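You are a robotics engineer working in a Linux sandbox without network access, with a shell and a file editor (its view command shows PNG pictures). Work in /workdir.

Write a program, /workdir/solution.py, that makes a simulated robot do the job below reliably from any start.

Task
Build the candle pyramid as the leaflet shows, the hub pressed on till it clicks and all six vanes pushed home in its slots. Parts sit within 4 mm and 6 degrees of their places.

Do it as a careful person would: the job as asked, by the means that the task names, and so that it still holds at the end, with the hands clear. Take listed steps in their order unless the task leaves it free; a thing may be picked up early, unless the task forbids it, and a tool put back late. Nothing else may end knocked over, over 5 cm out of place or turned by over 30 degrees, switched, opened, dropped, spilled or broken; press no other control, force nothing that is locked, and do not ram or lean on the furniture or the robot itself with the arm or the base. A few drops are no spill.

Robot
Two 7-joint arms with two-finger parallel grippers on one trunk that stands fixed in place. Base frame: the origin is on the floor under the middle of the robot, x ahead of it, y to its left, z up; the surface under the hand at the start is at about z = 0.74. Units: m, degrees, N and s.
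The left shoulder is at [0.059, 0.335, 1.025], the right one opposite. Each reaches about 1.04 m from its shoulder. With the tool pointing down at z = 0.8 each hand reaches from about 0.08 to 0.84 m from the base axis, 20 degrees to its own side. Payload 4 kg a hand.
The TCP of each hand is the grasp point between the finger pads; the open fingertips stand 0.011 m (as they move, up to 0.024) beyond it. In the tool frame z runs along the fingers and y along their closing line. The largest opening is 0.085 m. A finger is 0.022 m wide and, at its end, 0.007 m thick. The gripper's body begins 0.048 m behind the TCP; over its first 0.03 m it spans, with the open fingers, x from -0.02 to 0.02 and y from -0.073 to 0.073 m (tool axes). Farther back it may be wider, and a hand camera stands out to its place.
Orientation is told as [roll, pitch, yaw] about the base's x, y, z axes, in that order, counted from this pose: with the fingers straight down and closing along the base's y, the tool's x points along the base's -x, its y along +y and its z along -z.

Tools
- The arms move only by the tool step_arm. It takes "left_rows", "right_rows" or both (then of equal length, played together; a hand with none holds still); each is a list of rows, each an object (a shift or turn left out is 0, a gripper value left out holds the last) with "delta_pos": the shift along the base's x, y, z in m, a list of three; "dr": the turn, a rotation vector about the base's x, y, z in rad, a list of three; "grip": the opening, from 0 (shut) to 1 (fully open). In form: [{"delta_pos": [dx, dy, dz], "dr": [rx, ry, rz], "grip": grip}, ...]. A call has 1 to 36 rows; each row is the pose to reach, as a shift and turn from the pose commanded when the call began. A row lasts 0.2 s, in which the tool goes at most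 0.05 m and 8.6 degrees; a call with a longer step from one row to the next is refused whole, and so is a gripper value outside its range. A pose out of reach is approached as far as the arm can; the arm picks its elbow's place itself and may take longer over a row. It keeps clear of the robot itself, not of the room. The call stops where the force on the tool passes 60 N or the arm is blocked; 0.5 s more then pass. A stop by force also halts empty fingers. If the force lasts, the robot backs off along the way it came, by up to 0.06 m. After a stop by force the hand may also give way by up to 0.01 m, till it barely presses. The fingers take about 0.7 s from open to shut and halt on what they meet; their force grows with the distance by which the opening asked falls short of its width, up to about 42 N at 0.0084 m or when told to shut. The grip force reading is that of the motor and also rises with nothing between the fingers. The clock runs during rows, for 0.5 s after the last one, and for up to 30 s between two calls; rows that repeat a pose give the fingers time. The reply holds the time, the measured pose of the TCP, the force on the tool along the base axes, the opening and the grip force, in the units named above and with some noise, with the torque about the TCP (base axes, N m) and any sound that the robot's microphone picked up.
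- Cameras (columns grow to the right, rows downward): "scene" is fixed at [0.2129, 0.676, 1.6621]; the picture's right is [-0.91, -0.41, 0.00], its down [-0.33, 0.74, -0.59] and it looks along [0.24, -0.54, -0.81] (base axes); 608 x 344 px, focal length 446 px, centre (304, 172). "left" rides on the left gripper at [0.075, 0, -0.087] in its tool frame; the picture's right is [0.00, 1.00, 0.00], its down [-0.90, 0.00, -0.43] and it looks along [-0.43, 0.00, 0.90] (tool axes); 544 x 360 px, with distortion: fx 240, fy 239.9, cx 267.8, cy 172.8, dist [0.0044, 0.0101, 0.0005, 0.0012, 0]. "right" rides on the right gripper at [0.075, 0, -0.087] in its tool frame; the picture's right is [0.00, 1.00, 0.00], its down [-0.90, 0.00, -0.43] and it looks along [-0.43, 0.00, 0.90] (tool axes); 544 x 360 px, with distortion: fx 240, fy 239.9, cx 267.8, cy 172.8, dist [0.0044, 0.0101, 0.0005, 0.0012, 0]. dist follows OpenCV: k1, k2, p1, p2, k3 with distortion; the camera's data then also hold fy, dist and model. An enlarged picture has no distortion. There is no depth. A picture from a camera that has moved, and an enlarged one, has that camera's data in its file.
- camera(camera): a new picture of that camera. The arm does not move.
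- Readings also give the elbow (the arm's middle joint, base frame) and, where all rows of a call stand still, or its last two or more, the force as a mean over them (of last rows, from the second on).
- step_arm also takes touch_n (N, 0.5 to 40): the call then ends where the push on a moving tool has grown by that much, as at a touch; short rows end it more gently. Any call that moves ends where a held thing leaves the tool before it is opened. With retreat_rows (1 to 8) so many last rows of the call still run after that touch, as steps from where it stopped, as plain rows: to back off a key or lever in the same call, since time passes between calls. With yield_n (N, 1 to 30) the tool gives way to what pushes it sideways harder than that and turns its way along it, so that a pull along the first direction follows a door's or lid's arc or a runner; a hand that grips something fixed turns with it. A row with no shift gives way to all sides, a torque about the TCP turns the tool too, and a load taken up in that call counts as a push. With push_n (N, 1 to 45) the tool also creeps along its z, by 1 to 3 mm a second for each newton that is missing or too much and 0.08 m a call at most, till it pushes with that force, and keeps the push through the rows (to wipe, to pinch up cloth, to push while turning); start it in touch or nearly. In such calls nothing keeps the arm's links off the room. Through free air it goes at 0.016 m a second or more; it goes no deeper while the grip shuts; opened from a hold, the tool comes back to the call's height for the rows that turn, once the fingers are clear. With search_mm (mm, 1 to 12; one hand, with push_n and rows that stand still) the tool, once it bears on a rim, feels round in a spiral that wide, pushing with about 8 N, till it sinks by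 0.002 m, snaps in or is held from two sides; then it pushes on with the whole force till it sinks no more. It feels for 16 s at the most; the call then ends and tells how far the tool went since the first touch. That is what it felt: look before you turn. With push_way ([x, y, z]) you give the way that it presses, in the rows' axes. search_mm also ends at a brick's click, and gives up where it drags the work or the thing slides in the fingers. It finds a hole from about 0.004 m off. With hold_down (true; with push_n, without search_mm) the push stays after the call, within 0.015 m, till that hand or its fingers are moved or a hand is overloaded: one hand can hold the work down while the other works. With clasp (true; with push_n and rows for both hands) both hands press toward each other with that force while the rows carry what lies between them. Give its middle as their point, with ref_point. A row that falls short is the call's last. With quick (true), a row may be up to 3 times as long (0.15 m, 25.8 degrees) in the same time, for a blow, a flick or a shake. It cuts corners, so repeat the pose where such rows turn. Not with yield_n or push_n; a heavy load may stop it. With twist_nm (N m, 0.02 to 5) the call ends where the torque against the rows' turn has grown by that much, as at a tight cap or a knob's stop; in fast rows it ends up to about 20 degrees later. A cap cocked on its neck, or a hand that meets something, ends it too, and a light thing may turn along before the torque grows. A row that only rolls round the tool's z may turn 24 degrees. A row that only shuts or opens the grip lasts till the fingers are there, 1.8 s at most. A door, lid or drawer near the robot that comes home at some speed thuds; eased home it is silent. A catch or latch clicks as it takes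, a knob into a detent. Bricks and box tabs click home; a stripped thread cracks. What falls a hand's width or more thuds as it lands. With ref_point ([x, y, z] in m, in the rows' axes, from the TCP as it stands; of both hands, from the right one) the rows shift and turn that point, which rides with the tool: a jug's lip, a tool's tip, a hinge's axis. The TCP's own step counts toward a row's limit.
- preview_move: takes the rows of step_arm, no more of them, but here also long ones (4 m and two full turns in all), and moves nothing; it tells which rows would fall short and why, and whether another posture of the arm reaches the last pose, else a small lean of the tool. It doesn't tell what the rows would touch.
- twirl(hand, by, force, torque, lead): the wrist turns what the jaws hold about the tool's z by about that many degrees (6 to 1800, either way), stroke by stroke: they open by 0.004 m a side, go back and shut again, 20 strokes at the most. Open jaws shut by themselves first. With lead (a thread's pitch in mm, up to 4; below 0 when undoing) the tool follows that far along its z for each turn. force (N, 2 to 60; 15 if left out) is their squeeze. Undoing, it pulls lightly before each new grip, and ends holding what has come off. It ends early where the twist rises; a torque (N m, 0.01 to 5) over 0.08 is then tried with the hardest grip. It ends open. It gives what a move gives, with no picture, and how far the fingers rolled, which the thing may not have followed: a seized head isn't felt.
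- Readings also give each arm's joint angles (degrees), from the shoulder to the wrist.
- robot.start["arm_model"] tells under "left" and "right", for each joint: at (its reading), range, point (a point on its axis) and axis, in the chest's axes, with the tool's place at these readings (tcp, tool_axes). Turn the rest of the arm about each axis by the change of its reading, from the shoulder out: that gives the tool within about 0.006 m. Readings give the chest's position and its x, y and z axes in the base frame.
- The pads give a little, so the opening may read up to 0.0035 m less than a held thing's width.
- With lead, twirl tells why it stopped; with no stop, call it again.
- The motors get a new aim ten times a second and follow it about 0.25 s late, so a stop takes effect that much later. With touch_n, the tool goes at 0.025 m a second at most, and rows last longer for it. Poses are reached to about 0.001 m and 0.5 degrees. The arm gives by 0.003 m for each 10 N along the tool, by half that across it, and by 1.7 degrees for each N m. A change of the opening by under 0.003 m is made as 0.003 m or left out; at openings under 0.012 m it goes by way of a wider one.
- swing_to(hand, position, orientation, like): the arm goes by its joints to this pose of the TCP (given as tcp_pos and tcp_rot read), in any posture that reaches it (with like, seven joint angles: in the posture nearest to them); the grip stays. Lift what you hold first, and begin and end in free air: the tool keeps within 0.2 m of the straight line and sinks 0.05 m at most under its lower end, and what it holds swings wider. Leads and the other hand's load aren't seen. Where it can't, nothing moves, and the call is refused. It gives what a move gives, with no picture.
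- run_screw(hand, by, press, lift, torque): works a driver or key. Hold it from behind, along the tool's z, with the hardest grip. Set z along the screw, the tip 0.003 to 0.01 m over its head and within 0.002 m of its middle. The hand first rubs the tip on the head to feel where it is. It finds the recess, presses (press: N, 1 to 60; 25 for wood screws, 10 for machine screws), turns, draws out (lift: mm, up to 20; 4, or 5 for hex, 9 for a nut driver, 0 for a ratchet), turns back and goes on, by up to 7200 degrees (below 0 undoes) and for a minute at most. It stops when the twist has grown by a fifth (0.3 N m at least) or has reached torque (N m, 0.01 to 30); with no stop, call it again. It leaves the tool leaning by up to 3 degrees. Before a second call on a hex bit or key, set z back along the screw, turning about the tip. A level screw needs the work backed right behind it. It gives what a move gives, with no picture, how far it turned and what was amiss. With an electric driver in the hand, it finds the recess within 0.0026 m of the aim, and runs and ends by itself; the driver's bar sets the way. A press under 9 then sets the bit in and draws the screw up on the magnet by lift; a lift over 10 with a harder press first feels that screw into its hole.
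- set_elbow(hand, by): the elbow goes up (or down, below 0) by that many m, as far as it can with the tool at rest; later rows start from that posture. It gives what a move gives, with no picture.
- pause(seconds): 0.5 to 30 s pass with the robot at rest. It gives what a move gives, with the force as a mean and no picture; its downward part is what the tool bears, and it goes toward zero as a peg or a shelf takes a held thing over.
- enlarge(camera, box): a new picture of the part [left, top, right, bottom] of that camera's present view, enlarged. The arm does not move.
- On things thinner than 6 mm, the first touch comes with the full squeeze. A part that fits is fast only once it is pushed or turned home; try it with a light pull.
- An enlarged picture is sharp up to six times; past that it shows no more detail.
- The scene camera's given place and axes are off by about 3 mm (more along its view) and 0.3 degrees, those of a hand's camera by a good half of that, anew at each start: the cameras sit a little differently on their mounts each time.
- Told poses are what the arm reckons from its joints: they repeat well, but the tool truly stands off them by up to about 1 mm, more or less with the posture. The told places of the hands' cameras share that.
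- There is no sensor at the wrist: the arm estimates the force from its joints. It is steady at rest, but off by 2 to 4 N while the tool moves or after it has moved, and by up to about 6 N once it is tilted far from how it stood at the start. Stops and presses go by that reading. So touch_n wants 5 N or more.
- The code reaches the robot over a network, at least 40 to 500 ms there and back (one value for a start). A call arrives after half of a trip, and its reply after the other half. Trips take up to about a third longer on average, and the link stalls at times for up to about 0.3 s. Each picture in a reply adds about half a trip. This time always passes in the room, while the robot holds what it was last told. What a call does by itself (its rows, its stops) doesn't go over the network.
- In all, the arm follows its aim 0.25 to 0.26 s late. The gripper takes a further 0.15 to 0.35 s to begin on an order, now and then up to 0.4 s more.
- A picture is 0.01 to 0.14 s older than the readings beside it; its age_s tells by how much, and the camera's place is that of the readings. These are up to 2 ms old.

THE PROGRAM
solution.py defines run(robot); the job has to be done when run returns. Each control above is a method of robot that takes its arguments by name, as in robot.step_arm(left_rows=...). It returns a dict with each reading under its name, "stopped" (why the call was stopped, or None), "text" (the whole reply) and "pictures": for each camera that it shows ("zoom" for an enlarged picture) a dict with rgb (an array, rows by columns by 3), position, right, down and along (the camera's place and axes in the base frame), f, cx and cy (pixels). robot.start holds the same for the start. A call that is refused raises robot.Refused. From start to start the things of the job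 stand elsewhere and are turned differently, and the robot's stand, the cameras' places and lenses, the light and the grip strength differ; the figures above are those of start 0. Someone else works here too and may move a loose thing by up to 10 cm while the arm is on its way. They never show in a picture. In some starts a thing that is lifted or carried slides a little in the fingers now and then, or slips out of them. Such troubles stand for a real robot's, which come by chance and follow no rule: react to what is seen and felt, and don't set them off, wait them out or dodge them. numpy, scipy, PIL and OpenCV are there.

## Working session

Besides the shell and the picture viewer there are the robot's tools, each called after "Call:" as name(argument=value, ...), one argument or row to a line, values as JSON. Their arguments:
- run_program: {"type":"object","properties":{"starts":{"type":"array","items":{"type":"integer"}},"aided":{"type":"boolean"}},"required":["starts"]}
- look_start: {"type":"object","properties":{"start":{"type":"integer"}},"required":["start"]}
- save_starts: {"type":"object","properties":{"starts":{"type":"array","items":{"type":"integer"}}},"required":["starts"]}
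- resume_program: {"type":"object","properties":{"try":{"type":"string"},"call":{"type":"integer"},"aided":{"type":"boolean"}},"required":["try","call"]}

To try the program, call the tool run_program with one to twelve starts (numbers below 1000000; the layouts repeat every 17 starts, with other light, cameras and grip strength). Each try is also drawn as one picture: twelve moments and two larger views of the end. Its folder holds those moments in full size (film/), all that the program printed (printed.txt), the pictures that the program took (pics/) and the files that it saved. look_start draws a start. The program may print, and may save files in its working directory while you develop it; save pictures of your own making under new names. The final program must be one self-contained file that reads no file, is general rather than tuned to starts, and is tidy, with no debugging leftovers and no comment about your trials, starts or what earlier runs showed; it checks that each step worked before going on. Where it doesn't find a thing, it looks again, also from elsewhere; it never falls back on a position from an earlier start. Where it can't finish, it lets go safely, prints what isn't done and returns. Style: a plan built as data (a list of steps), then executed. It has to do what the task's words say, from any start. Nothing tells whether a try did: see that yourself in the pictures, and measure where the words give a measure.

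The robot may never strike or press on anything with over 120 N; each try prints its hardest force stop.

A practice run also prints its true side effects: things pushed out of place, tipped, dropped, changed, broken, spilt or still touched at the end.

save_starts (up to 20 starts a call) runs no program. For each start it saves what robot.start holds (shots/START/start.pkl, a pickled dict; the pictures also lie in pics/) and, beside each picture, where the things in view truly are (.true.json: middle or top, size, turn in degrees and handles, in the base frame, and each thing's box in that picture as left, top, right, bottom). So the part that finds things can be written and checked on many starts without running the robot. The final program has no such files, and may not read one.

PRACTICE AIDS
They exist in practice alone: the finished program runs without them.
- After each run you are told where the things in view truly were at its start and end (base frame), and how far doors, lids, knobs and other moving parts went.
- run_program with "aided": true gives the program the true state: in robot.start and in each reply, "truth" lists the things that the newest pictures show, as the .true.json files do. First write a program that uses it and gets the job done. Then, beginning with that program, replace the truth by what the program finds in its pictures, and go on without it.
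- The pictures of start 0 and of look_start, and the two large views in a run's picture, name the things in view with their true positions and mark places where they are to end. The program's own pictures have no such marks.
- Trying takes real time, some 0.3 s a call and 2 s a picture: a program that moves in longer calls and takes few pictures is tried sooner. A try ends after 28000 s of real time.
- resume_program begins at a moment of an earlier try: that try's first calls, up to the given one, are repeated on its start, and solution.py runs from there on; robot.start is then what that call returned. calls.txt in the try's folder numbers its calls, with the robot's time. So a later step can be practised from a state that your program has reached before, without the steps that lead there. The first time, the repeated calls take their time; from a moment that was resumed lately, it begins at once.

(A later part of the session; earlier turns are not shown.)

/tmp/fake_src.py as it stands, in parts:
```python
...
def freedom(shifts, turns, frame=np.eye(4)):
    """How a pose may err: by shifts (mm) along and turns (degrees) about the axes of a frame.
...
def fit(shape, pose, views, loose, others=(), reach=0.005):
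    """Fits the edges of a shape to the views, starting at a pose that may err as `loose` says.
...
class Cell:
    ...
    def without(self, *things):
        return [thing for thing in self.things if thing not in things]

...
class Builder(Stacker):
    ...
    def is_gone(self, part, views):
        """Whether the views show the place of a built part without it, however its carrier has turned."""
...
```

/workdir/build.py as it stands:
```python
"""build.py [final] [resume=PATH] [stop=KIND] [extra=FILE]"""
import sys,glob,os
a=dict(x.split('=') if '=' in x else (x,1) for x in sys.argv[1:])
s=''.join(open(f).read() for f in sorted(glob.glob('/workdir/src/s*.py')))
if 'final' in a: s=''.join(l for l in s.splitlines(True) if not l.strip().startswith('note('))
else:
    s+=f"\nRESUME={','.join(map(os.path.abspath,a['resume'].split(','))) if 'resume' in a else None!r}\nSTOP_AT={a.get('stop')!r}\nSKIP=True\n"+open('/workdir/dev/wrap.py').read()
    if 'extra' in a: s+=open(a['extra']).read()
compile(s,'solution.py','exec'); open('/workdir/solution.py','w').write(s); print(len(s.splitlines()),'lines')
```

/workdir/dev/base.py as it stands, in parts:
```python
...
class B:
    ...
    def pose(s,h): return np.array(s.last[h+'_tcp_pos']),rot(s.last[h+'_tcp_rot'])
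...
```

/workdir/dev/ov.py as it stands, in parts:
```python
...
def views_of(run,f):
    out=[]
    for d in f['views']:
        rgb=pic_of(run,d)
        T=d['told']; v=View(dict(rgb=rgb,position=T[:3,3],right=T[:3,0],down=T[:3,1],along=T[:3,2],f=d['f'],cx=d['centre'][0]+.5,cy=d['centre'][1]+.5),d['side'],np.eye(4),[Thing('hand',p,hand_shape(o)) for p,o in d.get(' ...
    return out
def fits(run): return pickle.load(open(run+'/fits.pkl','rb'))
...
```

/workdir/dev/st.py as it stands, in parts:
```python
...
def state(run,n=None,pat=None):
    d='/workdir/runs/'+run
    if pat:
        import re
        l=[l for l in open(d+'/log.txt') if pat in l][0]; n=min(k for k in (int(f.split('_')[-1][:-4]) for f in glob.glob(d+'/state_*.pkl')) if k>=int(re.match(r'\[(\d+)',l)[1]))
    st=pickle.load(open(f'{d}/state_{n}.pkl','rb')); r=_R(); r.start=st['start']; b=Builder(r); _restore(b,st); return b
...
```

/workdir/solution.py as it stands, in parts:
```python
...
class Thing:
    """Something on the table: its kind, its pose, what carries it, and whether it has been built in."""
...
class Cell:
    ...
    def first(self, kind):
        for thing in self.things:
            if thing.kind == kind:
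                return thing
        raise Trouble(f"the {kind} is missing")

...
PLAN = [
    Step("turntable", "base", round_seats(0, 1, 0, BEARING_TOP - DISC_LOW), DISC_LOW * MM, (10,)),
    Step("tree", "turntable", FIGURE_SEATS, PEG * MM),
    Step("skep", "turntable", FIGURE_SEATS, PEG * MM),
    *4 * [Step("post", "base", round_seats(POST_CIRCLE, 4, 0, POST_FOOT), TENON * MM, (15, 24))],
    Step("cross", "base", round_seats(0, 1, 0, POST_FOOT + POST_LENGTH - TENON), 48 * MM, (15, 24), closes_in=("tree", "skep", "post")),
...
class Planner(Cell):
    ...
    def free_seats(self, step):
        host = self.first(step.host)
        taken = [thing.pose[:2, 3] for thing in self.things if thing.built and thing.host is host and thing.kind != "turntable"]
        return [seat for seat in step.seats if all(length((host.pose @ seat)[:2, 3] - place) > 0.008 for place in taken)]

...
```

```bash
cd /workdir; cat dev/st.py; cat dev/v91.py | head -50; cat dev/wrap.py; tail -30 runs/045_start98/log.txt | cut -c1-160
```

```text
"""helpers: load a saved state into a Builder without a robot; top view drawing"""
import sys,glob,os,pickle
_src=''.join(open(f).read() for f in sorted(glob.glob('/workdir/src/s*.py')))+"\nRESUME=None\nSTOP_AT=None\nSKIP=True\n"+open('/workdir/dev/wrap.py').read()
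open('/tmp/st_src.py','w').write(_src); exec(compile(_src,'/tmp/st_src.py','exec'))
from meas import save
VERB=[0]
def note(*a):
    if VERB[0]: print(*a)
class _R:
    class Refused(Exception): pass
def state(run,n=None,pat=None):
    d='/workdir/runs/'+run
    if pat:
        import re
        l=[l for l in open(d+'/log.txt') if pat in l][0]; n=min(k for k in (int(f.split('_')[-1][:-4]) for f in glob.glob(d+'/state_*.pkl')) if k>=int(re.match(r'\[(\d+)',l)[1]))
    st=pickle.load(open(f'{d}/state_{n}.pkl','rb')); r=_R(); r.start=st['start']; b=Builder(r); _restore(b,st); return b
PAL=dict(wood=(120,80,50),brass=(200,170,60),beech=(220,180,120),fir=(30,110,70),steel=(200,200,210),leaf=(70,170,40),bark=(80,40,20),straw=(230,200,90),wax=(250,210,60),red=(200,40,40),maple=(240,210,170),veneer=(250,240,210),paper=(250,250,250))
def top(b,spheres=None,box=(0.15,0.95,-0.72,0.72),res=0.002,label=''):
    im=np.full((int((box[1]-box[0])/res),int((box[3]-box[2])/res),3),(125,145,105),np.uint8)
    px=lambda p:np.c_[(box[3]-p[:,1])/res,(box[1]-p[:,0])/res]
    S=[(carry(t.pose,s.corners),s.colour) for t in b.things for s in t.shape.solids]
    for c,col in sorted(S,key=lambda x:x[0][:,2].max()): cv2.fillConvexPoly(im,cv2.convexHull(np.rint(px(c)).astype(np.int32)),PAL.get(col,(0,0,0)))
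    if spheres is not None:
        for s in spheres: cv2.circle(im,tuple(np.rint(px(s[None])[0]).astype(int)),int(s[3]/res),(0,0,255),1)
    cv2.putText(im,label,(4,16),0,0.55,(0,0,0),2); return im
from ov import *
np.set_printoptions(precision=1)
run='/workdir/runs/044_start91'; Z=zooms(run); ks=sorted(Z)
def V(k,side,op=0.018):
    j=json.load(open(Z[k][:-3]+'json')); j['rgb']=np.array(Image.open(Z[k]).convert('RGB')); v=pview(j,op); v.side=side; v.n=k; return v
S=[V(k,'left' if i<4 else 'right',.085) for i,k in enumerate(ks[:8])]; room=Room(S)
looks={'left':[V(k,'left',.085) for k in ks[8:12]],'right':[V(k,'right',.085) for k in ks[12:16]]}
g=search('base',S,room,[]); b=max((fit(SHAPES['base'],p,S,freedom([4,4,.5],[.1,.1,2],p),[],.012) for p in g[:6]),key=lambda m:m.quality).pose
B,E=mounting_errors(b,looks); print('base',show(B))
def VV(k,side,op=.018):
    v=V(k,side,op); v.camera=v.told@E[side]; return v
for k in(864,871,885,903):
    T=VV(k,'left').told@inverse(CAMERA); print(k,T[:3,3]*1000,'lean %.1f'%angle(T[:3,2],-UP),round(heading(T[:3,0]),1))
def hub_in(views,guess):
    P=[moved(guess,[x,y,0])@turn('x',a)@turn('y',c) for x,y in [(0,0)]+list(ring(.008,6))+list(ring(.016,10)) for a,c in((0,0),(6,0),(-6,0),(0,6),(0,-6))]
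    return max((fit(SHAPES['hub'],p,views,freedom([3,3,2],[3,3,3],p),[],.007) for p in P),key=lambda m:m.quality)
for a,c in((885,886),(903,904)):
    W=[VV(a,'left'),VV(c,'right',0.003)]; T=W[0].told@inverse(CAMERA); m=hub_in(W,upright(*(T[:3,3]+T[:3,2]*.014)[:2],.949,0)); print(a,'hub q %.2f'%m.quality,m.pose[:3,3]*1000,'tilt %.1f'%angle(m.pose[:3,2],UP))
    for dx,dy in [(0,0)]+list(ring(.01,6))+list(ring(.02,10)):
        pass
    fs=[fit(SHAPES['base'],moved(B,[x,y,0])@turn('z',w),W,freedom([4,4,1],[1,1,3],B),[],.01) for x,y in [(0,0)]+list(ring(.012,6))+list(ring(.024,10)) for w in(-8,0,8)]; m=max(fs,key=lambda m:m.quality); print('  base q %.2f'%m.quality,show(m.pose),'tilt %.1f'%angle(m.pose[:3,2],UP))
for k in ks[-6:-4]:
  for side in('left','right'):
    W=[VV(k,side,.036)]; T=W[0].told@inverse(CAMERA)
    m=hub_in(W,upright(*(T[:3,3]+T[:3,2]*.07)[:2],.949,0)); hub=m.pose; print(k,side,'hub q %.2f'%m.quality,hub[:3,3]*1000); hub=upright(*hub[:3,3],0)
    out=[]
    for yaw in range(0,360,5):
        p=hub@turn('z',yaw)@PLAN[-1].seats[0]; f=fit(SHAPES['vane'],p,W,freedom([2,1,.3],[2,2,3],p),[Thing('hub',hub)],.007); out.append((f.quality,heading(f.pose[:3,0]),(inverse(p)@f.pose)[0,3]*1000))
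    seen=[]
    for q,h,x in sorted(out,reverse=True):
        if q>.35 and all(abs(wrapped(h-s[1]))>20 for s in seen): seen.append((q,h,x))
    print('   ',['q%.2f h%.0f out %.1f'%s for s in sorted(seen,key=lambda s:s[1])])


# ================= dev wrapper
import pickle, time, os, traceback
np.set_printoptions(precision=2, suppress=True, linewidth=200)
_T0 = time.process_time(); _S = dict(calls=0, t=0.0, views=0, fits=[], robot=None)
def note(*a):
    with open('log.txt', 'a') as f: print(f"[{_S['calls']} {_S['t']:.0f}s c{time.process_time()-_T0:.0f}]", *a, file=f)
def show(T): return f"{T[:3,3]*1000} tilt {angle(T[:3,2],UP):.1f}@{heading(T[:3,2]):.0f} yaw {heading(T[:3,0]):.1f}"
def _kind(shape): return next((k for k, v in SHAPES.items() if v is shape), '?')
_call = Cell.call
def _logged_call(self, name, **a):
    _S['calls'] += 1
    r = _call(self, name, **a); _S['t'] = r.get('time', _S['t']); _S['last'] = {**_S['last'], **{k: v for k, v in r.items() if 'times;' not in k and 'stopped in' not in k}}
    if name != 'enlarge':
        sides = [s for s in ('left', 'right') if s + '_rows' in a or a.get('hand') == s]
        opts = {k: v for k, v in a.items() if not k.endswith('_rows') and k not in ('position', 'orientation', 'like', 'push_way')}
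        snd = [l for l in r['text'].splitlines() if any(w in l.lower() for w in ('heard', 'felt', 'search'))]
        for s in sides:
            rows = a.get(s + '_rows', [])
            note('.', name, s, len(rows), rows[0].get('grip', '') if rows else '', opts or '', r[s + '_tcp_pos'], r[s + '_tcp_rot'], 'F', r[s + '_ft_force'], 'w', r[s + '_gripper_width'], 'q', np.round(r[s + '_joint angles']).astype(int), (r['stopped'] or '')[:90], *snd)
    return r
Cell.call = _logged_call
_look = Cell.look
def _logged_look(self, arm, points=None):
    v = _look(self, arm, points)
    for h, a in zip(v.hands, self.arms): h.opening = a.opening
    v.n = _S['calls']; v.truth = _S['last'].get('truth'); return v
Cell.look = _logged_look
def _keep(tag, kind, start, m, views, others):
    by, ro = between(start, m.pose); c = SHAPES[kind].middle
    note(tag, kind, 'q %.2f n %d' % (m.quality, m.count), 'views', [v.n for v in views], 'moved', (carry(m.pose, c) - carry(start, c)) * 1000, np.degrees(ro), '->', show(m.pose))
    _S['fits'].append(dict(tag=tag, kind=kind, start=start, pose=m.pose, q=m.quality, call=_S['calls'], others=[(t.kind, t.pose) for t in others if t.kind in SHAPES],
        views=[dict(n=v.n, side=v.side, camera=v.camera, told=v.told, f=v.f, centre=v.centre, hands=[(h.pose, h.opening) for h in v.hands]) for v in views]))
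_depth = [0]
def _wrapfit(name):
    f = globals()[name]
    def g(*a, **k):
        _depth[0] += 1
        try: m = f(*a, **k)
        finally: _depth[0] -= 1
        if not _depth[0]:
            if name == 'fit' and _S.get('many') is not None: _S['many'].append((a, m))
            elif name == 'fit': _keep(name, _kind(a[0]), a[1], m, a[2], a[4] if len(a) > 4 else ())
            elif name == 'identify': _keep(name, a[0], a[1][0], m, a[2], a[3])
            elif name == 'fit_turned': _keep(name, a[0], a[1], m, a[2], a[4])
            else: note(name, show(m[0]), {s: np.r_[e[:3, 3] * 1000, np.degrees(between(np.eye(4), e)[1])] for s, e in m[1].items()})
        return m
    globals()[name] = g
for _n in ('fit', 'identify', 'fit_turned', 'mounting_errors'): _wrapfit(_n)
_search = search
def search(kind, *a):
    r = _search(kind, *a); note('search', kind, len(r), *([show(r[0])] if r else [])); return r
_Trouble_init = Trouble.__init__
def _trouble(self, *a): Exception.__init__(self, *a); note('TROUBLE', *a, '| in', ' < '.join(x.name for x in traceback.extract_stack()[-2::-1] if x.name not in ('g', '_logged_step', '_logged_call'))[:60])
Trouble.__init__ = _trouble
def _state(b):
    ix = lambda t: b.things.index(t) if t in b.things else None
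    return dict(start=_S['start'], room=b.room.__dict__, call=_S['calls'], things=[dict(kind=t.kind, pose=t.pose, host=ix(t.host), built=t.built, sure=t.sure) for t in b.things],
                arms=[dict(held=ix(a.held), grip=a.grip, width=a.width, camera_error=a.camera_error) for a in b.arms], reading={k: v for k, v in _S['last'].items() if k not in ('pictures', 'truth')})
def _restore(b, st):
    b.room = Room.__new__(Room); b.room.__dict__ = st.get('room') or dict(gains=st['gains'], corner=np.array([.24, -.675])); b.room.overhang = .06; b.things = [Thing(t['kind'], t['pose']) for t in st['things']]
    for t, d in zip(b.things, st['things']): t.host, t.built, t.sure = None if d['host'] is None else b.things[d['host']], d['built'], d['sure']
    for a, d in zip(b.arms, st['arms']):
        a.held, a.grip, a.width, a.camera_error = None if d['held'] is None else b.things[d['held']], d['grip'], d['width'], d['camera_error']; a.read(st['reading'])
    b.surveyed = True; b.overviews = 1
_carry_out = Builder.carry_out
def _logged_step(self, step):
    pickle.dump(_state(self), open(f"state_{_S['calls']}.pkl", 'wb')); note('===== STEP', step.kind)
    if step.kind == STOP_AT or (STOP_AT == 'next' and len(self.to_do()) < _S.setdefault('stage', len(self.to_do()))): raise SystemExit
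    return _carry_out(self, step)
Builder.carry_out = _logged_step
class _Proxy:
    def __init__(s, robot, start): s._r, s.start = robot, start
    def __getattr__(s, n): return getattr(s._r, n)
_run = run
def run(robot):
    global PLAN
    _S['start'] = _S['last'] = robot.start
    if RESUME:
        st = min((pickle.load(open(f, 'rb')) for f in RESUME.split(',')), key=lambda st: abs(st['reading']['time'] - robot.start['time'])); _S['start'] = st['start']; _S['calls'] = st['call']; _S['last'] = st['reading']
        robot = _Proxy(robot, st['start']); Cell.survey = lambda self: _restore(self, st)
    try: _run(robot)
    except SystemExit: pass
    except Exception: note(traceback.format_exc()); print(traceback.format_exc().splitlines()[-1][-150:])
    finally: pickle.dump(_S['fits'], open('fits.pkl', 'wb')); note('END')
def _wrapmany(name):
    f = getattr(Builder, name)
    def g(self, *a, **k):
        _S['many'] = []
        try: return f(self, *a, **k)
        finally:
            many, _S['many'] = _S['many'], None
            if name == 'gauge_rotor' and many: many = many[1:] or many
            if many:
                x, m = max(many, key=lambda p: p[1].quality); _keep(f'{name}[{len(many)}]', _kind(x[0]) if _kind(x[0]) != '?' else 'hub', many[0][0][1], m, x[2], x[4])
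    setattr(Builder, name, g)
for _n in ('find_in_hand', 'gauge_rotor'): _wrapmany(_n)
_grasp = Builder.grasp
def _logged_grasp(self, arm, part, grasp):
    note('GRASP', arm.side, part.kind, show(part.pose), 'lean %.0f' % angle((part.pose @ grasp.pose)[:3, 2], -UP), 'vs axis %.0f' % angle(grasp.pose[:3, 2], -UP), 'cost %.1f room %.0f' % (grasp.cost, grasp.room * 1000)); return _grasp(self, arm, part, grasp)
Builder.grasp = _logged_grasp
_recover = Builder.recover
def _logged_recover(self, let_down):
    pickle.dump(_state(self), open(f"state_{_S['calls']}.pkl", 'wb')); note('RECOVER', let_down); return _recover(self, let_down)
Builder.recover = _logged_recover
[1322 2384s c261] . step_arm right 12   [0.4544, -0.4722, 1.1765] [-0.5, 0.1, -119.9] F [-0.4, -1.0, 0.5] w 0.0381 q [-24  16  -6  64   1 101  79] 
[1322 2384s c261] fit turntable q 0.51 n 284 views [1314, 1316, 1319, 1321] moved [2.18 2.51 0.01] [-0.97  1.08 -0.14] -> [417.83 -49.49 758.53] tilt 1.4@38 yaw
[1322 2384s c261] fit candle q 0.50 n 101 views [1314, 1316, 1319, 1321] moved [ 0.36  0.74 -1.33] [ 0.1   0.74 -0.01] -> [346.68   4.44 757.68] tilt 0.5@-0 yaw
[1322 2384s c261] audit candle 0 0.50 101
[1322 2384s c261] fit candle q 0.63 n 103 views [1314, 1316, 1319, 1321] moved [0.23 1.01 1.08] [-1.79  0.4   0.  ] -> [ 364.24 -121.24  760.01] tilt 1.1@72 yaw
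[1322 2384s c261] audit candle 0 0.63 103
[1322 2384s c261] fit candle q 0.51 n 86 views [1314, 1316, 1319, 1321] moved [-0.41  0.23 -0.07] [-0.48  0.41 -0.  ] -> [471.4   21.16 759.24] tilt 1.7@67 yaw 
[1322 2384s c261] audit candle 0 0.51 86
[1322 2384s c261] fit candle q 0.47 n 100 views [1314, 1316, 1319, 1321] moved [-0.76  1.04  0.32] [-0.99 -0.45 -0.01] -> [ 489.09 -102.64  759.91] tilt 1.1@131
[1322 2384s c261] audit candle 0 0.47 100
[1322 2384s c261] fit vane q 0.51 n 323 views [1314, 1316, 1319, 1321] moved [-0.66 -3.94 -0.48] [0.11 0.06 0.51] -> [407.82 -50.3  959.96] tilt 45.7@97 yaw -17
[1322 2384s c261] audit vane 0 0.51 323
[1322 2384s c262] fit vane q 0.51 n 254 views [1314, 1316, 1319, 1321] moved [-2.81 -2.34  2.7 ] [ 1.4  -1.27  0.06] -> [423.7  -35.57 960.98] tilt 45.0@-23 yaw
[1322 2384s c262] audit vane 0 0.51 254
[1322 2384s c262] fit vane q 0.50 n 276 views [1314, 1316, 1319, 1321] moved [-3.38 -2.97  0.9 ] [-0.89 -0.68 -0.31] -> [426.16 -58.34 960.1 ] tilt 43.7@-144 ya
[1322 2384s c262] audit vane 0 0.50 276
[1322 2384s c262] fit vane q 0.56 n 267 views [1314, 1316, 1319, 1321] moved [-2.95 -4.57  0.46] [ 1.88 -0.63  0.26] -> [410.82 -39.25 959.63] tilt 44.7@37 yaw 
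[1322 2384s c262] audit vane 0 0.56 267
[1322 2384s c262] fit vane q 0.58 n 231 views [1314, 1316, 1319, 1321] moved [-3.08 -3.21  2.3 ] [ 0.29 -1.88 -0.09] -> [431.24 -46.67 960.5 ] tilt 44.3@-84 yaw
[1322 2384s c262] audit vane 0 0.58 231
[1322 2384s c262] fit vane q 0.62 n 261 views [1314, 1316, 1319, 1321] moved [-3.06 -3.8   0.16] [-0.28 -0.9   0.25] -> [413.16 -60.9  960.75] tilt 45.4@156 yaw
[1322 2384s c262] audit vane 0 0.62 261
[1322 2384s c262] fit tree q 0.66 n 49 views [1314, 1316, 1319, 1321] moved [ 0.24 -1.27  0.13] [ 1.19 -0.1   0.01] -> [448.16 -45.49 782.92] tilt 0.2@72 yaw -6
[1322 2384s c262] audit tree 0 0.66 49
[1322 2384s c262] fit skep q 0.38 n 105 views [1314, 1316, 1319, 1321] moved [ 0.21  0.85 -0.74] [-0.9   0.2   0.01] -> [388.25 -53.36 783.16] tilt 1.8@57 yaw 3
[1322 2384s c262] audit skep 0 0.38 105
[1322 2384s c262] RECOVER None
[1323 2386s c262] . step_arm left 1 0.44235294117647056  [0.4535, 0.4714, 1.1759] [-0.1, 0.0, 119.8] F [-0.8, -0.3, 0.2] w 0.0375 q [-27  15 -10  65   3 100  78
[1324 2387s c262] . step_arm right 1 0.5658823529411765  [0.4545, -0.4717, 1.1765] [-0.5, 0.1, -119.9] F [-0.4, -1.0, 0.5] w 0.048 q [-24  16  -6  64   1 101  7
[1324 2387s c262] END
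```

```bash
cd /workdir; cat src/s6*.py
```

```text
# ---------------------------------------------------------------- moving and looking

# Places of the left camera for a look over the whole table (x, y, z, yaw, lean); the right one mirrors them.
SURVEY = [(0.48, 0.52, 1.22, 90, 25), (0.48, 0.2, 1.22, 90, 25), (0.54, 0.25, 1.2, 30, 5), (0.33, 0.22, 1.22, 0, 5)]
# Yaw and lean of the looks at the base from which the cameras' errors on their mounts are found.
CALIBRATION = [(0, 0), (90, 35), (120, 0), (240, 0)]
FURNITURE = ("leaflet", "post tray", "vane tray", "base")


def leaning(yaw, lean):
    """The tool's orientation at that yaw, with the fingers leant toward the camera's side."""
    return turn("z", yaw) @ FINGERS_DOWN @ turn("y", lean)


def backed(pose, distance):
    """The tool drawn back along its fingers."""
    return pose @ shift(0, 0, -distance)


def overhead(arm, x, y, z, yaw, lean):
    """The tool's pose for a place of the left camera, or for its mirror image."""
    pose = leaning(arm.sign * yaw, lean)
    return moved(pose, [x, arm.sign * y, z] - (pose @ arm.mount)[:3, 3])


class Cell:
    """The two arms, and the things on the table as far as they have been seen."""

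    def __init__(self, robot):
        self.robot = robot
        self.arms = [Arm(robot.start, side) for side in ("left", "right")]
        self.things, self.decoys, self.room, self.heard = [], [], None, ""
        self.rng, self.overviews, self.failures, self.surveyed = np.random.default_rng(1), 0, 0, False

    def call(self, name, **arguments):
        try:
            reply = getattr(self.robot, name)(**arguments)
        except self.robot.Refused as refusal:
            raise Trouble(f"{name} was refused: {refusal}") from None
        for arm in self.arms:
            if arm.side + "_tcp_pos" in reply:
                arm.read(reply)
        self.heard += str(reply.get("heard", ""))
        return reply

    def other(self, arm):
        return self.arms[arm is self.arms[0]]

    def first(self, kind):
        for thing in self.things:
            if thing.kind == kind:
                return thing
        raise Trouble(f"the {kind} is missing")

    def without(self, *things):
        return [thing for thing in self.things if thing not in things]

    def relocate(self, thing, pose):
        """Moves a thing in the model, with all that it carries."""
        change, thing.pose = pose @ inverse(thing.pose), pose
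        for arm in self.arms:
            if arm.held is thing:
                arm.grip = inverse(arm.pose) @ pose
        for rider in self.things:
            if rider.host is thing:
                self.relocate(rider, change @ rider.pose)

    # ---- moving

    def step(self, moves, **options):
        """One call of rows, given as poses for each arm that moves."""
        rows = {arm.side + "_rows": [dict(zip(("delta_pos", "dr"), np.array(between(arm.pose, pose)).tolist()))
                                     for pose in poses] for arm, poses in moves.items()}
        return self.call("step_arm", **rows, **options)

    def play(self, arm, route):
        """Follows a route through free air."""
        for first in range(0, len(route.rows), 21):
            chunk = route.rows[first:first + 21]
            stop = self.step({arm: chunk})["stopped"]
            by, rotation = between(arm.pose, chunk[-1])
            if stop or length(by) > 0.008 or length(rotation) > 0.06:
                raise Trouble(f"the {arm.side} hand did not get through: {stop}")

    def slide(self, arm, goal, stride=0.015, **options):
        """Goes straight to a pose nearby, and tells whether something stopped the hand."""
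        return bool(self.step({arm: [*path(arm.pose, goal, stride=stride)[1::2], goal]}, **options)["stopped"])

    def steer(self, arm, goal, **options):
        """Goes to a pose nearby more closely than one move does, and tells whether nothing stopped the hand."""
        return not any(length((arm.pose - goal)[:3, 3]) > 0.00035 and self.slide(arm, goal, **options) for _ in range(4))

    def route(self, arm, *goals):
        """The route to the first of the goals to which there is one."""
        outline, things, other = arm.outline(), self.without(arm.held), self.other(arm).body()
        return next(filter(None, (find_route(arm, arm.pose, arm.joints, goal, outline, things, other) for goal in goals)), None)

    def travel(self, arm, goal):
        route = self.route(arm, goal)
        if not route:
            raise Trouble(f"the {arm.side} hand finds no free way")
        self.play(arm, route)

    def set_fingers(self, arm, opening):
        self.call("step_arm", **{arm.side + "_rows": [{"grip": float(min(opening / WIDEST, 1))}]})

    def park(self, arm):
        """Takes the hand out of the way, and the arm back to a posture that leaves all joints room."""
        stuck = False
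        for _ in range(10):
            to_go = (arm.park - arm.pose)[:3, 3]
            if length(to_go) < 0.01:
                break
            route, stuck = not stuck and self.route(arm, arm.park, moved(arm.pose, to_go)), False
            if route:
                try:
                    self.play(arm, route)
                except Trouble:
                    stuck = True
            elif self.can_swing(arm):
                break
            else:
                self.edge_out(arm)
        else:
            raise Trouble(f"the {arm.side} hand finds no way out")
        if length(to_go) >= 0.01:
            self.swing_home(arm)
        elif np.abs(np.degrees(arm.joints) - PARK_JOINTS).max() > 25:
            with contextlib.suppress(Trouble):
                self.swing_home(arm)

    def can_swing(self, arm):
        """Whether the arm stays well clear of the things if its joints go straight to their places of rest."""
        postures = np.linspace(arm.joints, np.radians(PARK_JOINTS), 25)
        bodies = np.array([arm.body_at(arm.posture(joints)[0], joints) for joints in postures])
        return arm.pose[2, 3] > 1.05 and gaps(bodies, self.without(arm.held)).min() > 0.03

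    def edge_out(self, arm):
        """A short move, up and homeward if that can be, for a hand that has no route."""
        room, best = clearance(arm.outline(), self.without(arm.held), self.other(arm).body()), (-np.inf, None)
        for _ in range(80):
            size = self.rng.choice([0.3, 1])
            goal = moved(arm.pose, self.rng.normal(0.04 * UP, 0.04) * size, self.rng.normal(0, 0.15, 3) * size)
            poses = np.array([arm.pose, *path(arm.pose, goal, stride=0.015)])
            gap, followed = room(poses), arm.follow(arm.joints, poses[1:])
            worth = (goal[2, 3] - length((goal - arm.park)[:3, 3]) / 2 + 3 * gap[-1] + 50 * min(gap.min() - min(gap[0], 0.012), 0)
                     + 0.15 * bool(followed and gaps(followed[1], self.things).min() > 0))
            best = max(best, (worth, goal), key=lambda option: option[0])
        self.slide(arm, best[1], touch_n=12)

    def swing_home(self, arm):
        angles = Rotation.from_matrix((arm.park @ FINGERS_DOWN)[:3, :3]).as_euler("xyz", degrees=True)
        self.call("swing_to", hand=arm.side, position=arm.park[:3, 3].tolist(), orientation=angles.tolist(),
                  like=PARK_JOINTS.tolist())

    # ---- looking

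    def look(self, arm, points=None):
        """A picture of the hand's camera, enlarged round the points."""
        size = np.array(arm.lens["rgb"].shape[1::-1])
        low, high = np.zeros(2), size
        if points is not None:
            local = carry(inverse(arm.pose @ arm.mount), points)
            pixels = np.clip([arm.lens["cx"], arm.lens["cy"]] + arm.lens["f"] * local[:, :2] / local[:, 2:].clip(0.02), 0, size)
            span = size * np.clip(np.max((np.ptp(pixels, axis=0) + 24) / size), 1 / 6, 1)
            low = np.clip((pixels.min(axis=0) + pixels.max(axis=0) - span) / 2, 0, size - span)
            high = low + span
        reply = self.call("enlarge", camera=arm.side, box=[int(round(edge)) for edge in (*low, *high)])
        hands = [Thing("hand", hand.pose, hand_shape(hand.opening)) for hand in self.arms]
        return View(reply["pictures"]["zoom"], arm.side, arm.camera_error, hands)

    def look_from(self, arm, poses, points=None):
        """A list with one view, from the first of the poses to which there is a route, or from as near as the hand gets."""
        route = self.route(arm, *poses)
        if not route:
            return []
        with contextlib.suppress(Trouble):
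            self.play(arm, route)
        return [self.look(arm, points)]

    def aimed(self, arm, target, distance, yaw, lean):
        """The tool's pose from which the camera sees the target clear of the fingers."""
        camera = leaning(yaw, lean) @ arm.mount
        return moved(leaning(yaw, lean), target - distance * unit(camera[:3, 2] - 0.3 * camera[:3, 1]) - camera[:3, 3])

    def peer(self, arm, thing, margin, earlier):
        """The earlier views of a thing and a close one from another side, if the camera can get there."""
        middle, partner = thing.middle(), self.other(arm)
        distances = np.array([0.17, 0.24, 0.32]) + thing.shape.reach
        poses = np.array([self.aimed(arm, middle, *setting)
                          for setting in itertools.product(distances, range(0, 360, 30), (-25, -5, 45, 70))])
        eyes = (poses @ arm.mount)[:, :3, 3]
        costs = arm.strain(poses) + 5 * np.linalg.norm(eyes - middle, axis=1)
        costs += [length(between(arm.pose, pose)[1]) / 3 for pose in poses] + self.rng.uniform(0, min(self.failures, 2), len(poses))
        costs += 100 * (clearance(arm.outline(), self.things, partner.body())(poses) < 0.022)
        for view in earlier:
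            costs += 8 * (unit(eyes - middle) @ unit(view.camera[:3, 3] - middle) - 0.75).clip(0) / 0.25
        spots = carry(thing.pose, thing.shape.surface(thing.shape.reach / 3)[0])
        screens = self.without(thing) + [Thing("hand", partner.pose, hand_shape(partner.opening))]
        order = sorted(np.argsort(costs)[:40], key=lambda k: costs[k] + 4 * hidden(spots, eyes[k], screens).mean())
        around = np.concatenate([thing.corners() + offset for offset in np.r_[np.eye(3), -np.eye(3)] * margin])
        return [*earlier, *self.look_from(arm, poses[order[:12]], around)]

    def look_round(self, thing, margin, earlier=()):
        """The earlier views of a thing and two more, by the nearest hand that is free."""
        arm = min((arm for arm in self.arms if not arm.held), key=lambda arm: length(arm.points[1] - thing.middle()))
        self.park(self.other(arm))
        views = self.peer(arm, thing, margin, self.peer(arm, thing, margin, earlier))
        if not views:
            raise Trouble(f"no camera gets near the {thing.kind}")
        return views

    def overview(self):
        """Wide views of the whole table by each hand that is free, from other places each time."""
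        views, scatter = [], min(self.overviews, 2) / 2 * np.array([0.07, 0.08, 0.02, 25, 8])
        self.overviews += 1
        for arm in self.arms:
            self.park(arm)
        for arm in self.arms:
            if not arm.held:
                self.set_fingers(arm, WIDEST)
                for place in SURVEY:
                    places = [place + scatter * share * self.rng.uniform(-1, 1, 5) for share in (1, 1, 0.5, 0)]
                    views += self.look_from(arm, [overhead(arm, *place) for place in places])
                self.park(arm)
        return views

    def measure(self, thing, views, loose, reach=0.005, or_else=(), firm=None):
        """Fits a thing anew, from other poses as well if it fits poorly, and tells whether it was there.

        A fit within the firm freedom, if one is given, is preferred unless it is clearly worse.
        """
        others = self.without(thing)
        best = fit(thing.shape, thing.pose, views, loose, others, reach)
        for pose in or_else if best.quality < WELL_SEEN else ():
            match = fit(thing.shape, pose, views, loose, others, reach)
            best = match if match.quality > best.quality + 0.05 else best
        if firm is not None:
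            match = fit(thing.shape, thing.pose, views, firm, others, 0.004)
            best = match if match.quality > max(best.quality * 0.8, SEEN) else best
        if best.quality >= SEEN:
            self.relocate(thing, best.pose)
        return best.quality >= SEEN

    def locate(self, thing, views):
        """Finds a thing in wide views, and takes what it carries along in the model."""
        riders = [rider for rider in self.things if rider.host is thing or (rider.built and thing.kind == "base")]
        load = [(rider.shape, inverse(thing.pose) @ rider.pose) for rider in riders if not rider.built]
        known = self.without(thing, *riders)
        guesses = search(thing.kind, views, self.room, known + self.decoys, load, 0.3 if thing.kind in FURNITURE else 0.15)
        if not guesses:
            self.decoys = []
            raise Trouble(f"no {thing.kind} is to be seen")
        if thing.kind in FURNITURE:
            fits = [fit(thing.shape, pose, views, freedom([4, 4, 0.5], [0.1, 0.1, 2], pose), known, 0.012)
                    for pose in (thing.pose, *guesses[:6])]
            best = max(fits, key=lambda match: match.quality + 0.03 * (match is fits[0]))
            if best.quality < 0.2 and not self.surveyed and self.failures < 3:
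                raise Trouble(f"the {thing.kind} is not where it seemed to be")
            guesses = [best.pose]
        if thing.kind == "base":
            guesses = sorted((guesses[0] @ turn("z", yaw) for yaw in range(0, 360, 90)),
                             key=lambda pose: angle(pose[:3, 0], thing.pose[:3, 0]))
        self.relocate(thing, guesses[0])
        thing.sure = thing.kind in FURNITURE

    def spot(self, kind, views):
        """Adds a thing of a kind that the views show and that is not known yet, with what is kept on it."""
        thing = Thing(kind, np.eye(4))
        self.things += [Thing(name, pose, host=thing) for name, pose in KEPT.get(kind, ())]
        self.locate(thing, views)
        self.things.append(thing)

    def inspect(self, thing):
        """Finds out from close by how a loose thing lies. One that is not there is struck from the model."""
        views, others = [], self.without(thing)
        for _ in range(2):
            views = self.look_round(thing, 0.025, views)
            guesses = search(thing.kind, views, self.room, others)
            match = identify(thing.kind, guesses[:1] + [thing.pose] + guesses[1:], views, others)
            if not guesses or match.quality >= WELL_SEEN:
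                break
            thing.pose = match.pose
        if match.quality < (SEEN - min(self.failures, 6) / 100 if guesses else WELL_SEEN):
            self.things.remove(thing)
            self.decoys = self.decoys[-2:] + [thing]
            raise Trouble(f"the {thing.kind} is not where it seemed to be")
        if length(match.pose[:3, 3] - thing.pose[:3, 3]) > 0.01:
            thing.host = None
        thing.pose, thing.sure = match.pose, True

    def calibrate(self, views):
        """Finds each camera's error on its mount from looks at the base, and corrects the views for it."""
        base, looks = self.first("base"), {}
        for arm in self.arms:
            looks[arm.side] = []
            for yaw, lean in CALIBRATION:
                poses = [self.aimed(arm, base.middle(), distance, arm.sign * (yaw + off), lean)
                         for distance, off in ((0.38, 0), (0.33, 0), (0.33, 25), (0.33, -25))]
                looks[arm.side] += self.look_from(arm, poses, base.corners())
            self.park(arm)
        base.pose, errors = mounting_errors(base.pose, looks)
        for arm in self.arms:
            arm.camera_error = errors[arm.side]
        for view in views:
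            view.camera = view.told @ errors[view.side]

    def survey(self):
        """Finds all that is on the table."""
        for arm in self.arms:
            self.slide(arm, moved(arm.pose, UP * max(1.08 - arm.pose[2, 3], 0)), stride=0.04)
            self.swing_home(arm)
        views, self.things = self.overview(), []
        self.room = Room(views)
        for kind in (*FURNITURE, "hub", "turntable", "tree", "skep"):
            self.spot(kind, views)
        self.calibrate(views)
        for thing in self.things:
            if thing.kind in KEPT:
                self.measure(thing, views, freedom([2, 2, 0.5], [0.1, 0.1, 1], thing.pose))
        self.room.overhang, self.surveyed = 0.06, True
```

```bash
cd /workdir; cat dev/ov.py; grep -nE "STEP|TROUBLE|left at" runs/045_start98/log.txt | cut -c1-170 | sed -n 1,60p
```

```text
"""ov.py RUN [calls or kinds...]: overlays of logged fits -> pics/m.png"""
from lib import *
from PIL import Image
_ix={}
def pic_of(run,d):
    if run not in _ix:
        F=sorted(glob.glob(run+'/pics/*_zoom.json'),key=lambda f:int(os.path.basename(f).split('_')[0])); J=[json.load(open(f)) for f in F]
        _ix[run]=F,np.array([[*(np.array(j['position'])*1e4),j['f'],j['cx'],j['cy']] for j in J])
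    F,A=_ix[run]; k=np.abs(A-[*(d['told'][:3,3]*1e4),d['f'],*(d['centre']+.5)]).sum(1).argmin()
    return np.array(Image.open(F[k][:-4]+'png').convert('RGB'))
def views_of(run,f):
    out=[]
    for d in f['views']:
        rgb=pic_of(run,d)
        T=d['told']; v=View(dict(rgb=rgb,position=T[:3,3],right=T[:3,0],down=T[:3,1],along=T[:3,2],f=d['f'],cx=d['centre'][0]+.5,cy=d['centre'][1]+.5),d['side'],np.eye(4),[Thing('hand',p,hand_shape(o)) for p,o in d.get('hands') or [(d['tool'],d['opening'])]]); v.camera=d['camera']; v.n=d['n']; out.append(v)
    return out
def fits(run): return pickle.load(open(run+'/fits.pkl','rb'))
def others_of(f): return [Thing(k,p) for k,p in f['others']]
if __name__=='__main__':
    run='/workdir/runs/'+sys.argv[1]; ims=[]; cols=3
    for f in fits(run):
        if (str(f['call']) in sys.argv[2:] or f['kind'] in sys.argv[2:]) and len(f['views'])<=4:
            for v in views_of(run,f):
                im=draw(v,[(SHAPES[f['kind']],f['pose'])],others_of(f)); cv2.putText(im,f"{v.n} {f['kind']} {f['q']:.2f}",(4,16),0,0.55,(255,255,255),2); ims.append(im)
    save(ims[:16],'/workdir/pics/m.png',3 if len(ims)<10 else 4)
def zooms(run):
    """the enlarged pictures of a run, in the order taken, with the log's call numbers"""
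    import re
    F=sorted(glob.glob(run+'/pics/*_zoom.png'),key=lambda f:int(os.path.basename(f).split('_')[0]))
    calls=[int(l.split()[0].rstrip(':.')) for l in open(run+'/calls.txt') if 'enlarge' in l]
    return dict(zip(calls,F))
74:[43 89s c9] ===== STEP turntable
106:[70 142s c15] left at [-0.1   0.2  -0.16] tilt 0.1@22 yaw -0.5
107:[70 142s c15] ===== STEP tree
148:[106 232s c41] left at [-0.25 -0.07 -0.11] tilt 1.1@-143 yaw -0.0
149:[106 232s c41] ===== STEP skep
174:[128 298s c53] TROUBLE the skep is not where it was | in grasp < _logged_grasp < pick_up < <genexpr> < fetch < carry_
179:[131 305s c53] ===== STEP skep
203:[153 368s c70] TROUBLE the skep has to be grasped anew | in clear_round < fetch < carry_out < work < run < run < <module
208:[156 373s c70] ===== STEP skep
226:[173 416s c75] TROUBLE the skep has to be grasped anew | in clear_round < fetch < carry_out < work < run < run < <module
230:[175 420s c75] ===== STEP skep
249:[193 464s c84] TROUBLE the skep has to be grasped anew | in hand_over < carry_out < work < run < run < <module> < _run_c
254:[196 471s c84] ===== STEP skep
289:[227 544s c100] left at [-0.79 -0.28 -0.26] tilt 0.4@177 yaw -0.0
290:[227 544s c100] ===== STEP post
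334:[257 604s c105] left at [-0.01  0.26  1.02] tilt 0.5@25 yaw 0.0
335:[257 604s c105] ===== STEP post
377:[282 670s c122] TROUBLE the post keeps sliding in the fingers | in bring < build_in < carry_out < work < run < run < <module> <
383:[286 684s c122] ===== STEP post
419:[305 728s c128] TROUBLE the base is not where it was | in sight < <lambda> < bring < build_in < carry_out < work < run
425:[309 738s c128] ===== STEP post
453:[323 766s c130] TROUBLE the base is not where it was | in sight < <lambda> < bring < build_in < carry_out < work < run
459:[327 778s c130] ===== STEP post
487:[341 807s c132] TROUBLE the base is not where it was | in sight < <lambda> < bring < build_in < carry_out < work < run
496:[348 824s c133] ===== STEP post
548:[394 921s c144] TROUBLE the post is not seen in the fingers | in find_in_hand < sight < <lambda> < bring < build_in < carry_o
555:[398 936s c144] ===== STEP post
571:[407 959s c150] TROUBLE the post is not seen in the fingers | in find_in_hand < sight < <lambda> < bring < build_in < carry_o
577:[410 969s c150] ===== STEP post
594:[420 996s c156] TROUBLE the post is not seen in the fingers | in find_in_hand < sight < <lambda> < bring < build_in < carry_o
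599:[422 1004s c156] ===== STEP post
603:[427 1015s c159] TROUBLE the post is not seen in the fingers | in find_in_hand < sight < <lambda> < bring < build_in < carry_o
613:[434 1034s c159] ===== STEP post
629:[447 1065s c162] TROUBLE the left hand did not get through: stopped in row 13 (left hand): the held thing left the tool; the commanded pose is now the measured one | 
635:[451 1073s c162] ===== STEP post
724:[523 1226s c183] left at [ 0.88  0.03 -1.57] tilt 0.8@-55 yaw 0.0
725:[523 1226s c183] ===== STEP post
758:[544 1267s c185] left at [ 0.67 -0.35 -0.81] tilt 0.2@137 yaw -0.0
759:[544 1267s c185] ===== STEP post
784:[564 1298s c186] left at [ 0.4  -0.41 -0.05] tilt 0.3@22 yaw -0.0
785:[564 1298s c186] ===== STEP cross
810:[584 1337s c190] left at [-0.48 -0.14 -1.37] tilt 0.4@124 yaw 0.1
811:[584 1337s c190] ===== STEP candle
844:[605 1388s c205] left at [0.12 0.57 1.6 ] tilt 0.4@-84 yaw -0.0
845:[605 1388s c205] ===== STEP candle
876:[624 1424s c207] left at [ 0.56 -0.02  1.44] tilt 1.0@83 yaw 0.0
877:[624 1424s c207] ===== STEP candle
911:[645 1462s c209] left at [-0.04  0.31  0.9 ] tilt 0.8@123 yaw -0.0
912:[645 1462s c209] ===== STEP candle
950:[677 1518s c211] left at [-0.14  0.    1.1 ] tilt 0.2@115 yaw -0.0
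951:[677 1518s c211] ===== STEP hub
988:[708 1583s c217] left at [ 0.59  0.1  -0.69] tilt 0.3@66 yaw -0.5
989:[708 1583s c217] ===== STEP vane
1093:[762 1651s c220] TROUBLE broken off by the hook | in _breaking < slot_in < carry_out < work < run < run < <module
1179:[809 1715s c223] ===== STEP vane
1357:[903 1827s c230] ===== STEP vane
1527:[985 1932s c236] ===== STEP vane
1749:[1093 2060s c243] ===== STEP vane
1919:[1175 2167s c248] ===== STEP vane
2022:[1226 2236s c253] TROUBLE broken off by the hook | in _breaking < slot_in < carry_out < work < run < run < <module
```

```bash
cd /workdir/dev; cat > ig.py <<'EOF'
from st import *
import ov
ov.View=View; ov.Thing=Thing; ov.hand_shape=hand_shape
for run in ('045_start98','045_start97','045_start93'):
    d='/workdir/runs/'+run
    n=max(int(f.split('_')[-1][:-4]) for f in glob.glob(d+'/state_*.pkl'))
    b=state(run,n); F=[f for f in ov.fits(d) if len(f['views'])==4][-1]; V=ov.views_of(d,F)
    for p in [t for t in b.things if t.kind=='post']:
        m=fit(p.shape,p.pose,V,freedom([2]*3,[2]*3,p.pose),b.without(p),0.007)
        print(run,p.pose[:3,3]*1000,'q %.2f n %d'%(m.quality,m.count),b.is_gone(p,V))
EOF
python3 ig.py
```

```text
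Traceback (most recent call last):
  File "/workdir/dev/ig.py", line 9, in <module>
    m=fit(p.shape,p.pose,V,freedom([2]*3,[2]*3,p.pose),b.without(p),0.007)
  File "/tmp/st_src.py", line 2582, in g
    elif name == 'fit': _keep(name, _kind(a[0]), a[1], m, a[2], a[4] if len(a) > 4 else ())
                        ~~~~~^^^^^^^^^^^^^^^^^^^^^^^^^^^^^^^^^^^^^^^^^^^^^^^^^^^^^^^^^^^^^^
  File "/tmp/st_src.py", line 2572, in _keep
    views=[dict(n=v.n, side=v.side, camera=v.camera, told=v.told, f=v.f, centre=v.centre, hands=[(h.pose, h.opening) for h in v.hands]) for v in views]))
                                                                                                          ^^^^^^^^^
AttributeError: 'Thing' object has no attribute 'opening'
```

```bash
cd /workdir/dev; sed -i 's/^import ov$/import ov, st\nst._keep=lambda *a: None/' ig.py; python3 ig.py
```

```text
045_start98 [485.0813 -40.0382 932.9113] q 0.45 n 87 False
045_start98 [408.3953  16.9756 757.8371] q 0.44 n 246 False
045_start98 [ 427.0028 -117.7555  757.1978] q 0.38 n 212 False
045_start98 [486.01   -40.8229 756.3587] q 0.47 n 58 False
045_start97 [511.2534 -31.6199 759.2238] q 0.59 n 284 False
045_start97 [452.0211  43.6242 757.5085] q 0.57 n 260 False
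045_start97 [528.5153 102.6904 758.5709] q 0.58 n 242 False
045_start97 [587.3522  26.7464 758.8068] q 0.64 n 191 False
045_start93 [428.8708  -2.2274 758.1402] q 0.48 n 233 False
045_start93 [495.0492  67.2707 760.1483] q 0.49 n 205 False
045_start93 [499.0897 -68.8533 760.7906] q 0.58 n 270 False
045_start93 [565.2596   1.6162 760.5587] q 0.49 n 196 False
```

```bash
cd /workdir/dev; cat >> ig.py <<'EOF'
    if run=='045_start98':
        step=PLAN[3]; base=b.first('base')
        for s in b.free_seats(step):
            p=Thing('post',base.pose@s,host=base); m=fit(p.shape,p.pose,V,freedom([2]*3,[2]*3,p.pose),b.things,0.007)
            print(' empty seat',p.pose[:3,3]*1000,'q %.2f n %d'%(m.quality,m.count),b.is_gone(p,V)); break
        break
EOF
python3 ig.py | tail -1; cd ..; python3 build.py final; grep -nE "note\(|pickle|open\(|truth|runs/" solution.py; python3 -m pyflakes solution.py 2>&1 | head; sed -n 1,30p solution.py; cp solution.py /tmp/solution_046.py; rm -rf /tmp/src_046; cp -r src /tmp/src_046
```

```text
 empty seat [350.6193 -59.2759 757.9661] q 0.16 n 166 True
2524 lines
python3.13: No module named pyflakes
"""Builds the candle pyramid in the order of its leaflet.

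Every part has a shape model. Parts are found by colour in the pictures of the hand cameras and
measured by fitting the edges of their models to enlarged pictures. Grasps and arm paths are chosen
against a collision model of all that was seen, and every step is checked by feel and by sight.
Lengths are in metres and angles in degrees, but the shape tables are in millimetres.
"""
import collections
import contextlib
import copy
import itertools

import cv2
import numpy as np
from scipy.spatial.distance import cdist
from scipy.spatial.transform import Rotation

MM = 0.001
TABLE = 0.74
TABLE_SIZE = np.array([0.7, 1.35])
TRAY_TOP = TABLE + 0.015
UP = np.array([0.0, 0.0, 1.0])

cv2.setNumThreads(1)


class Trouble(Exception):
    """Something did not work as it should have."""
```

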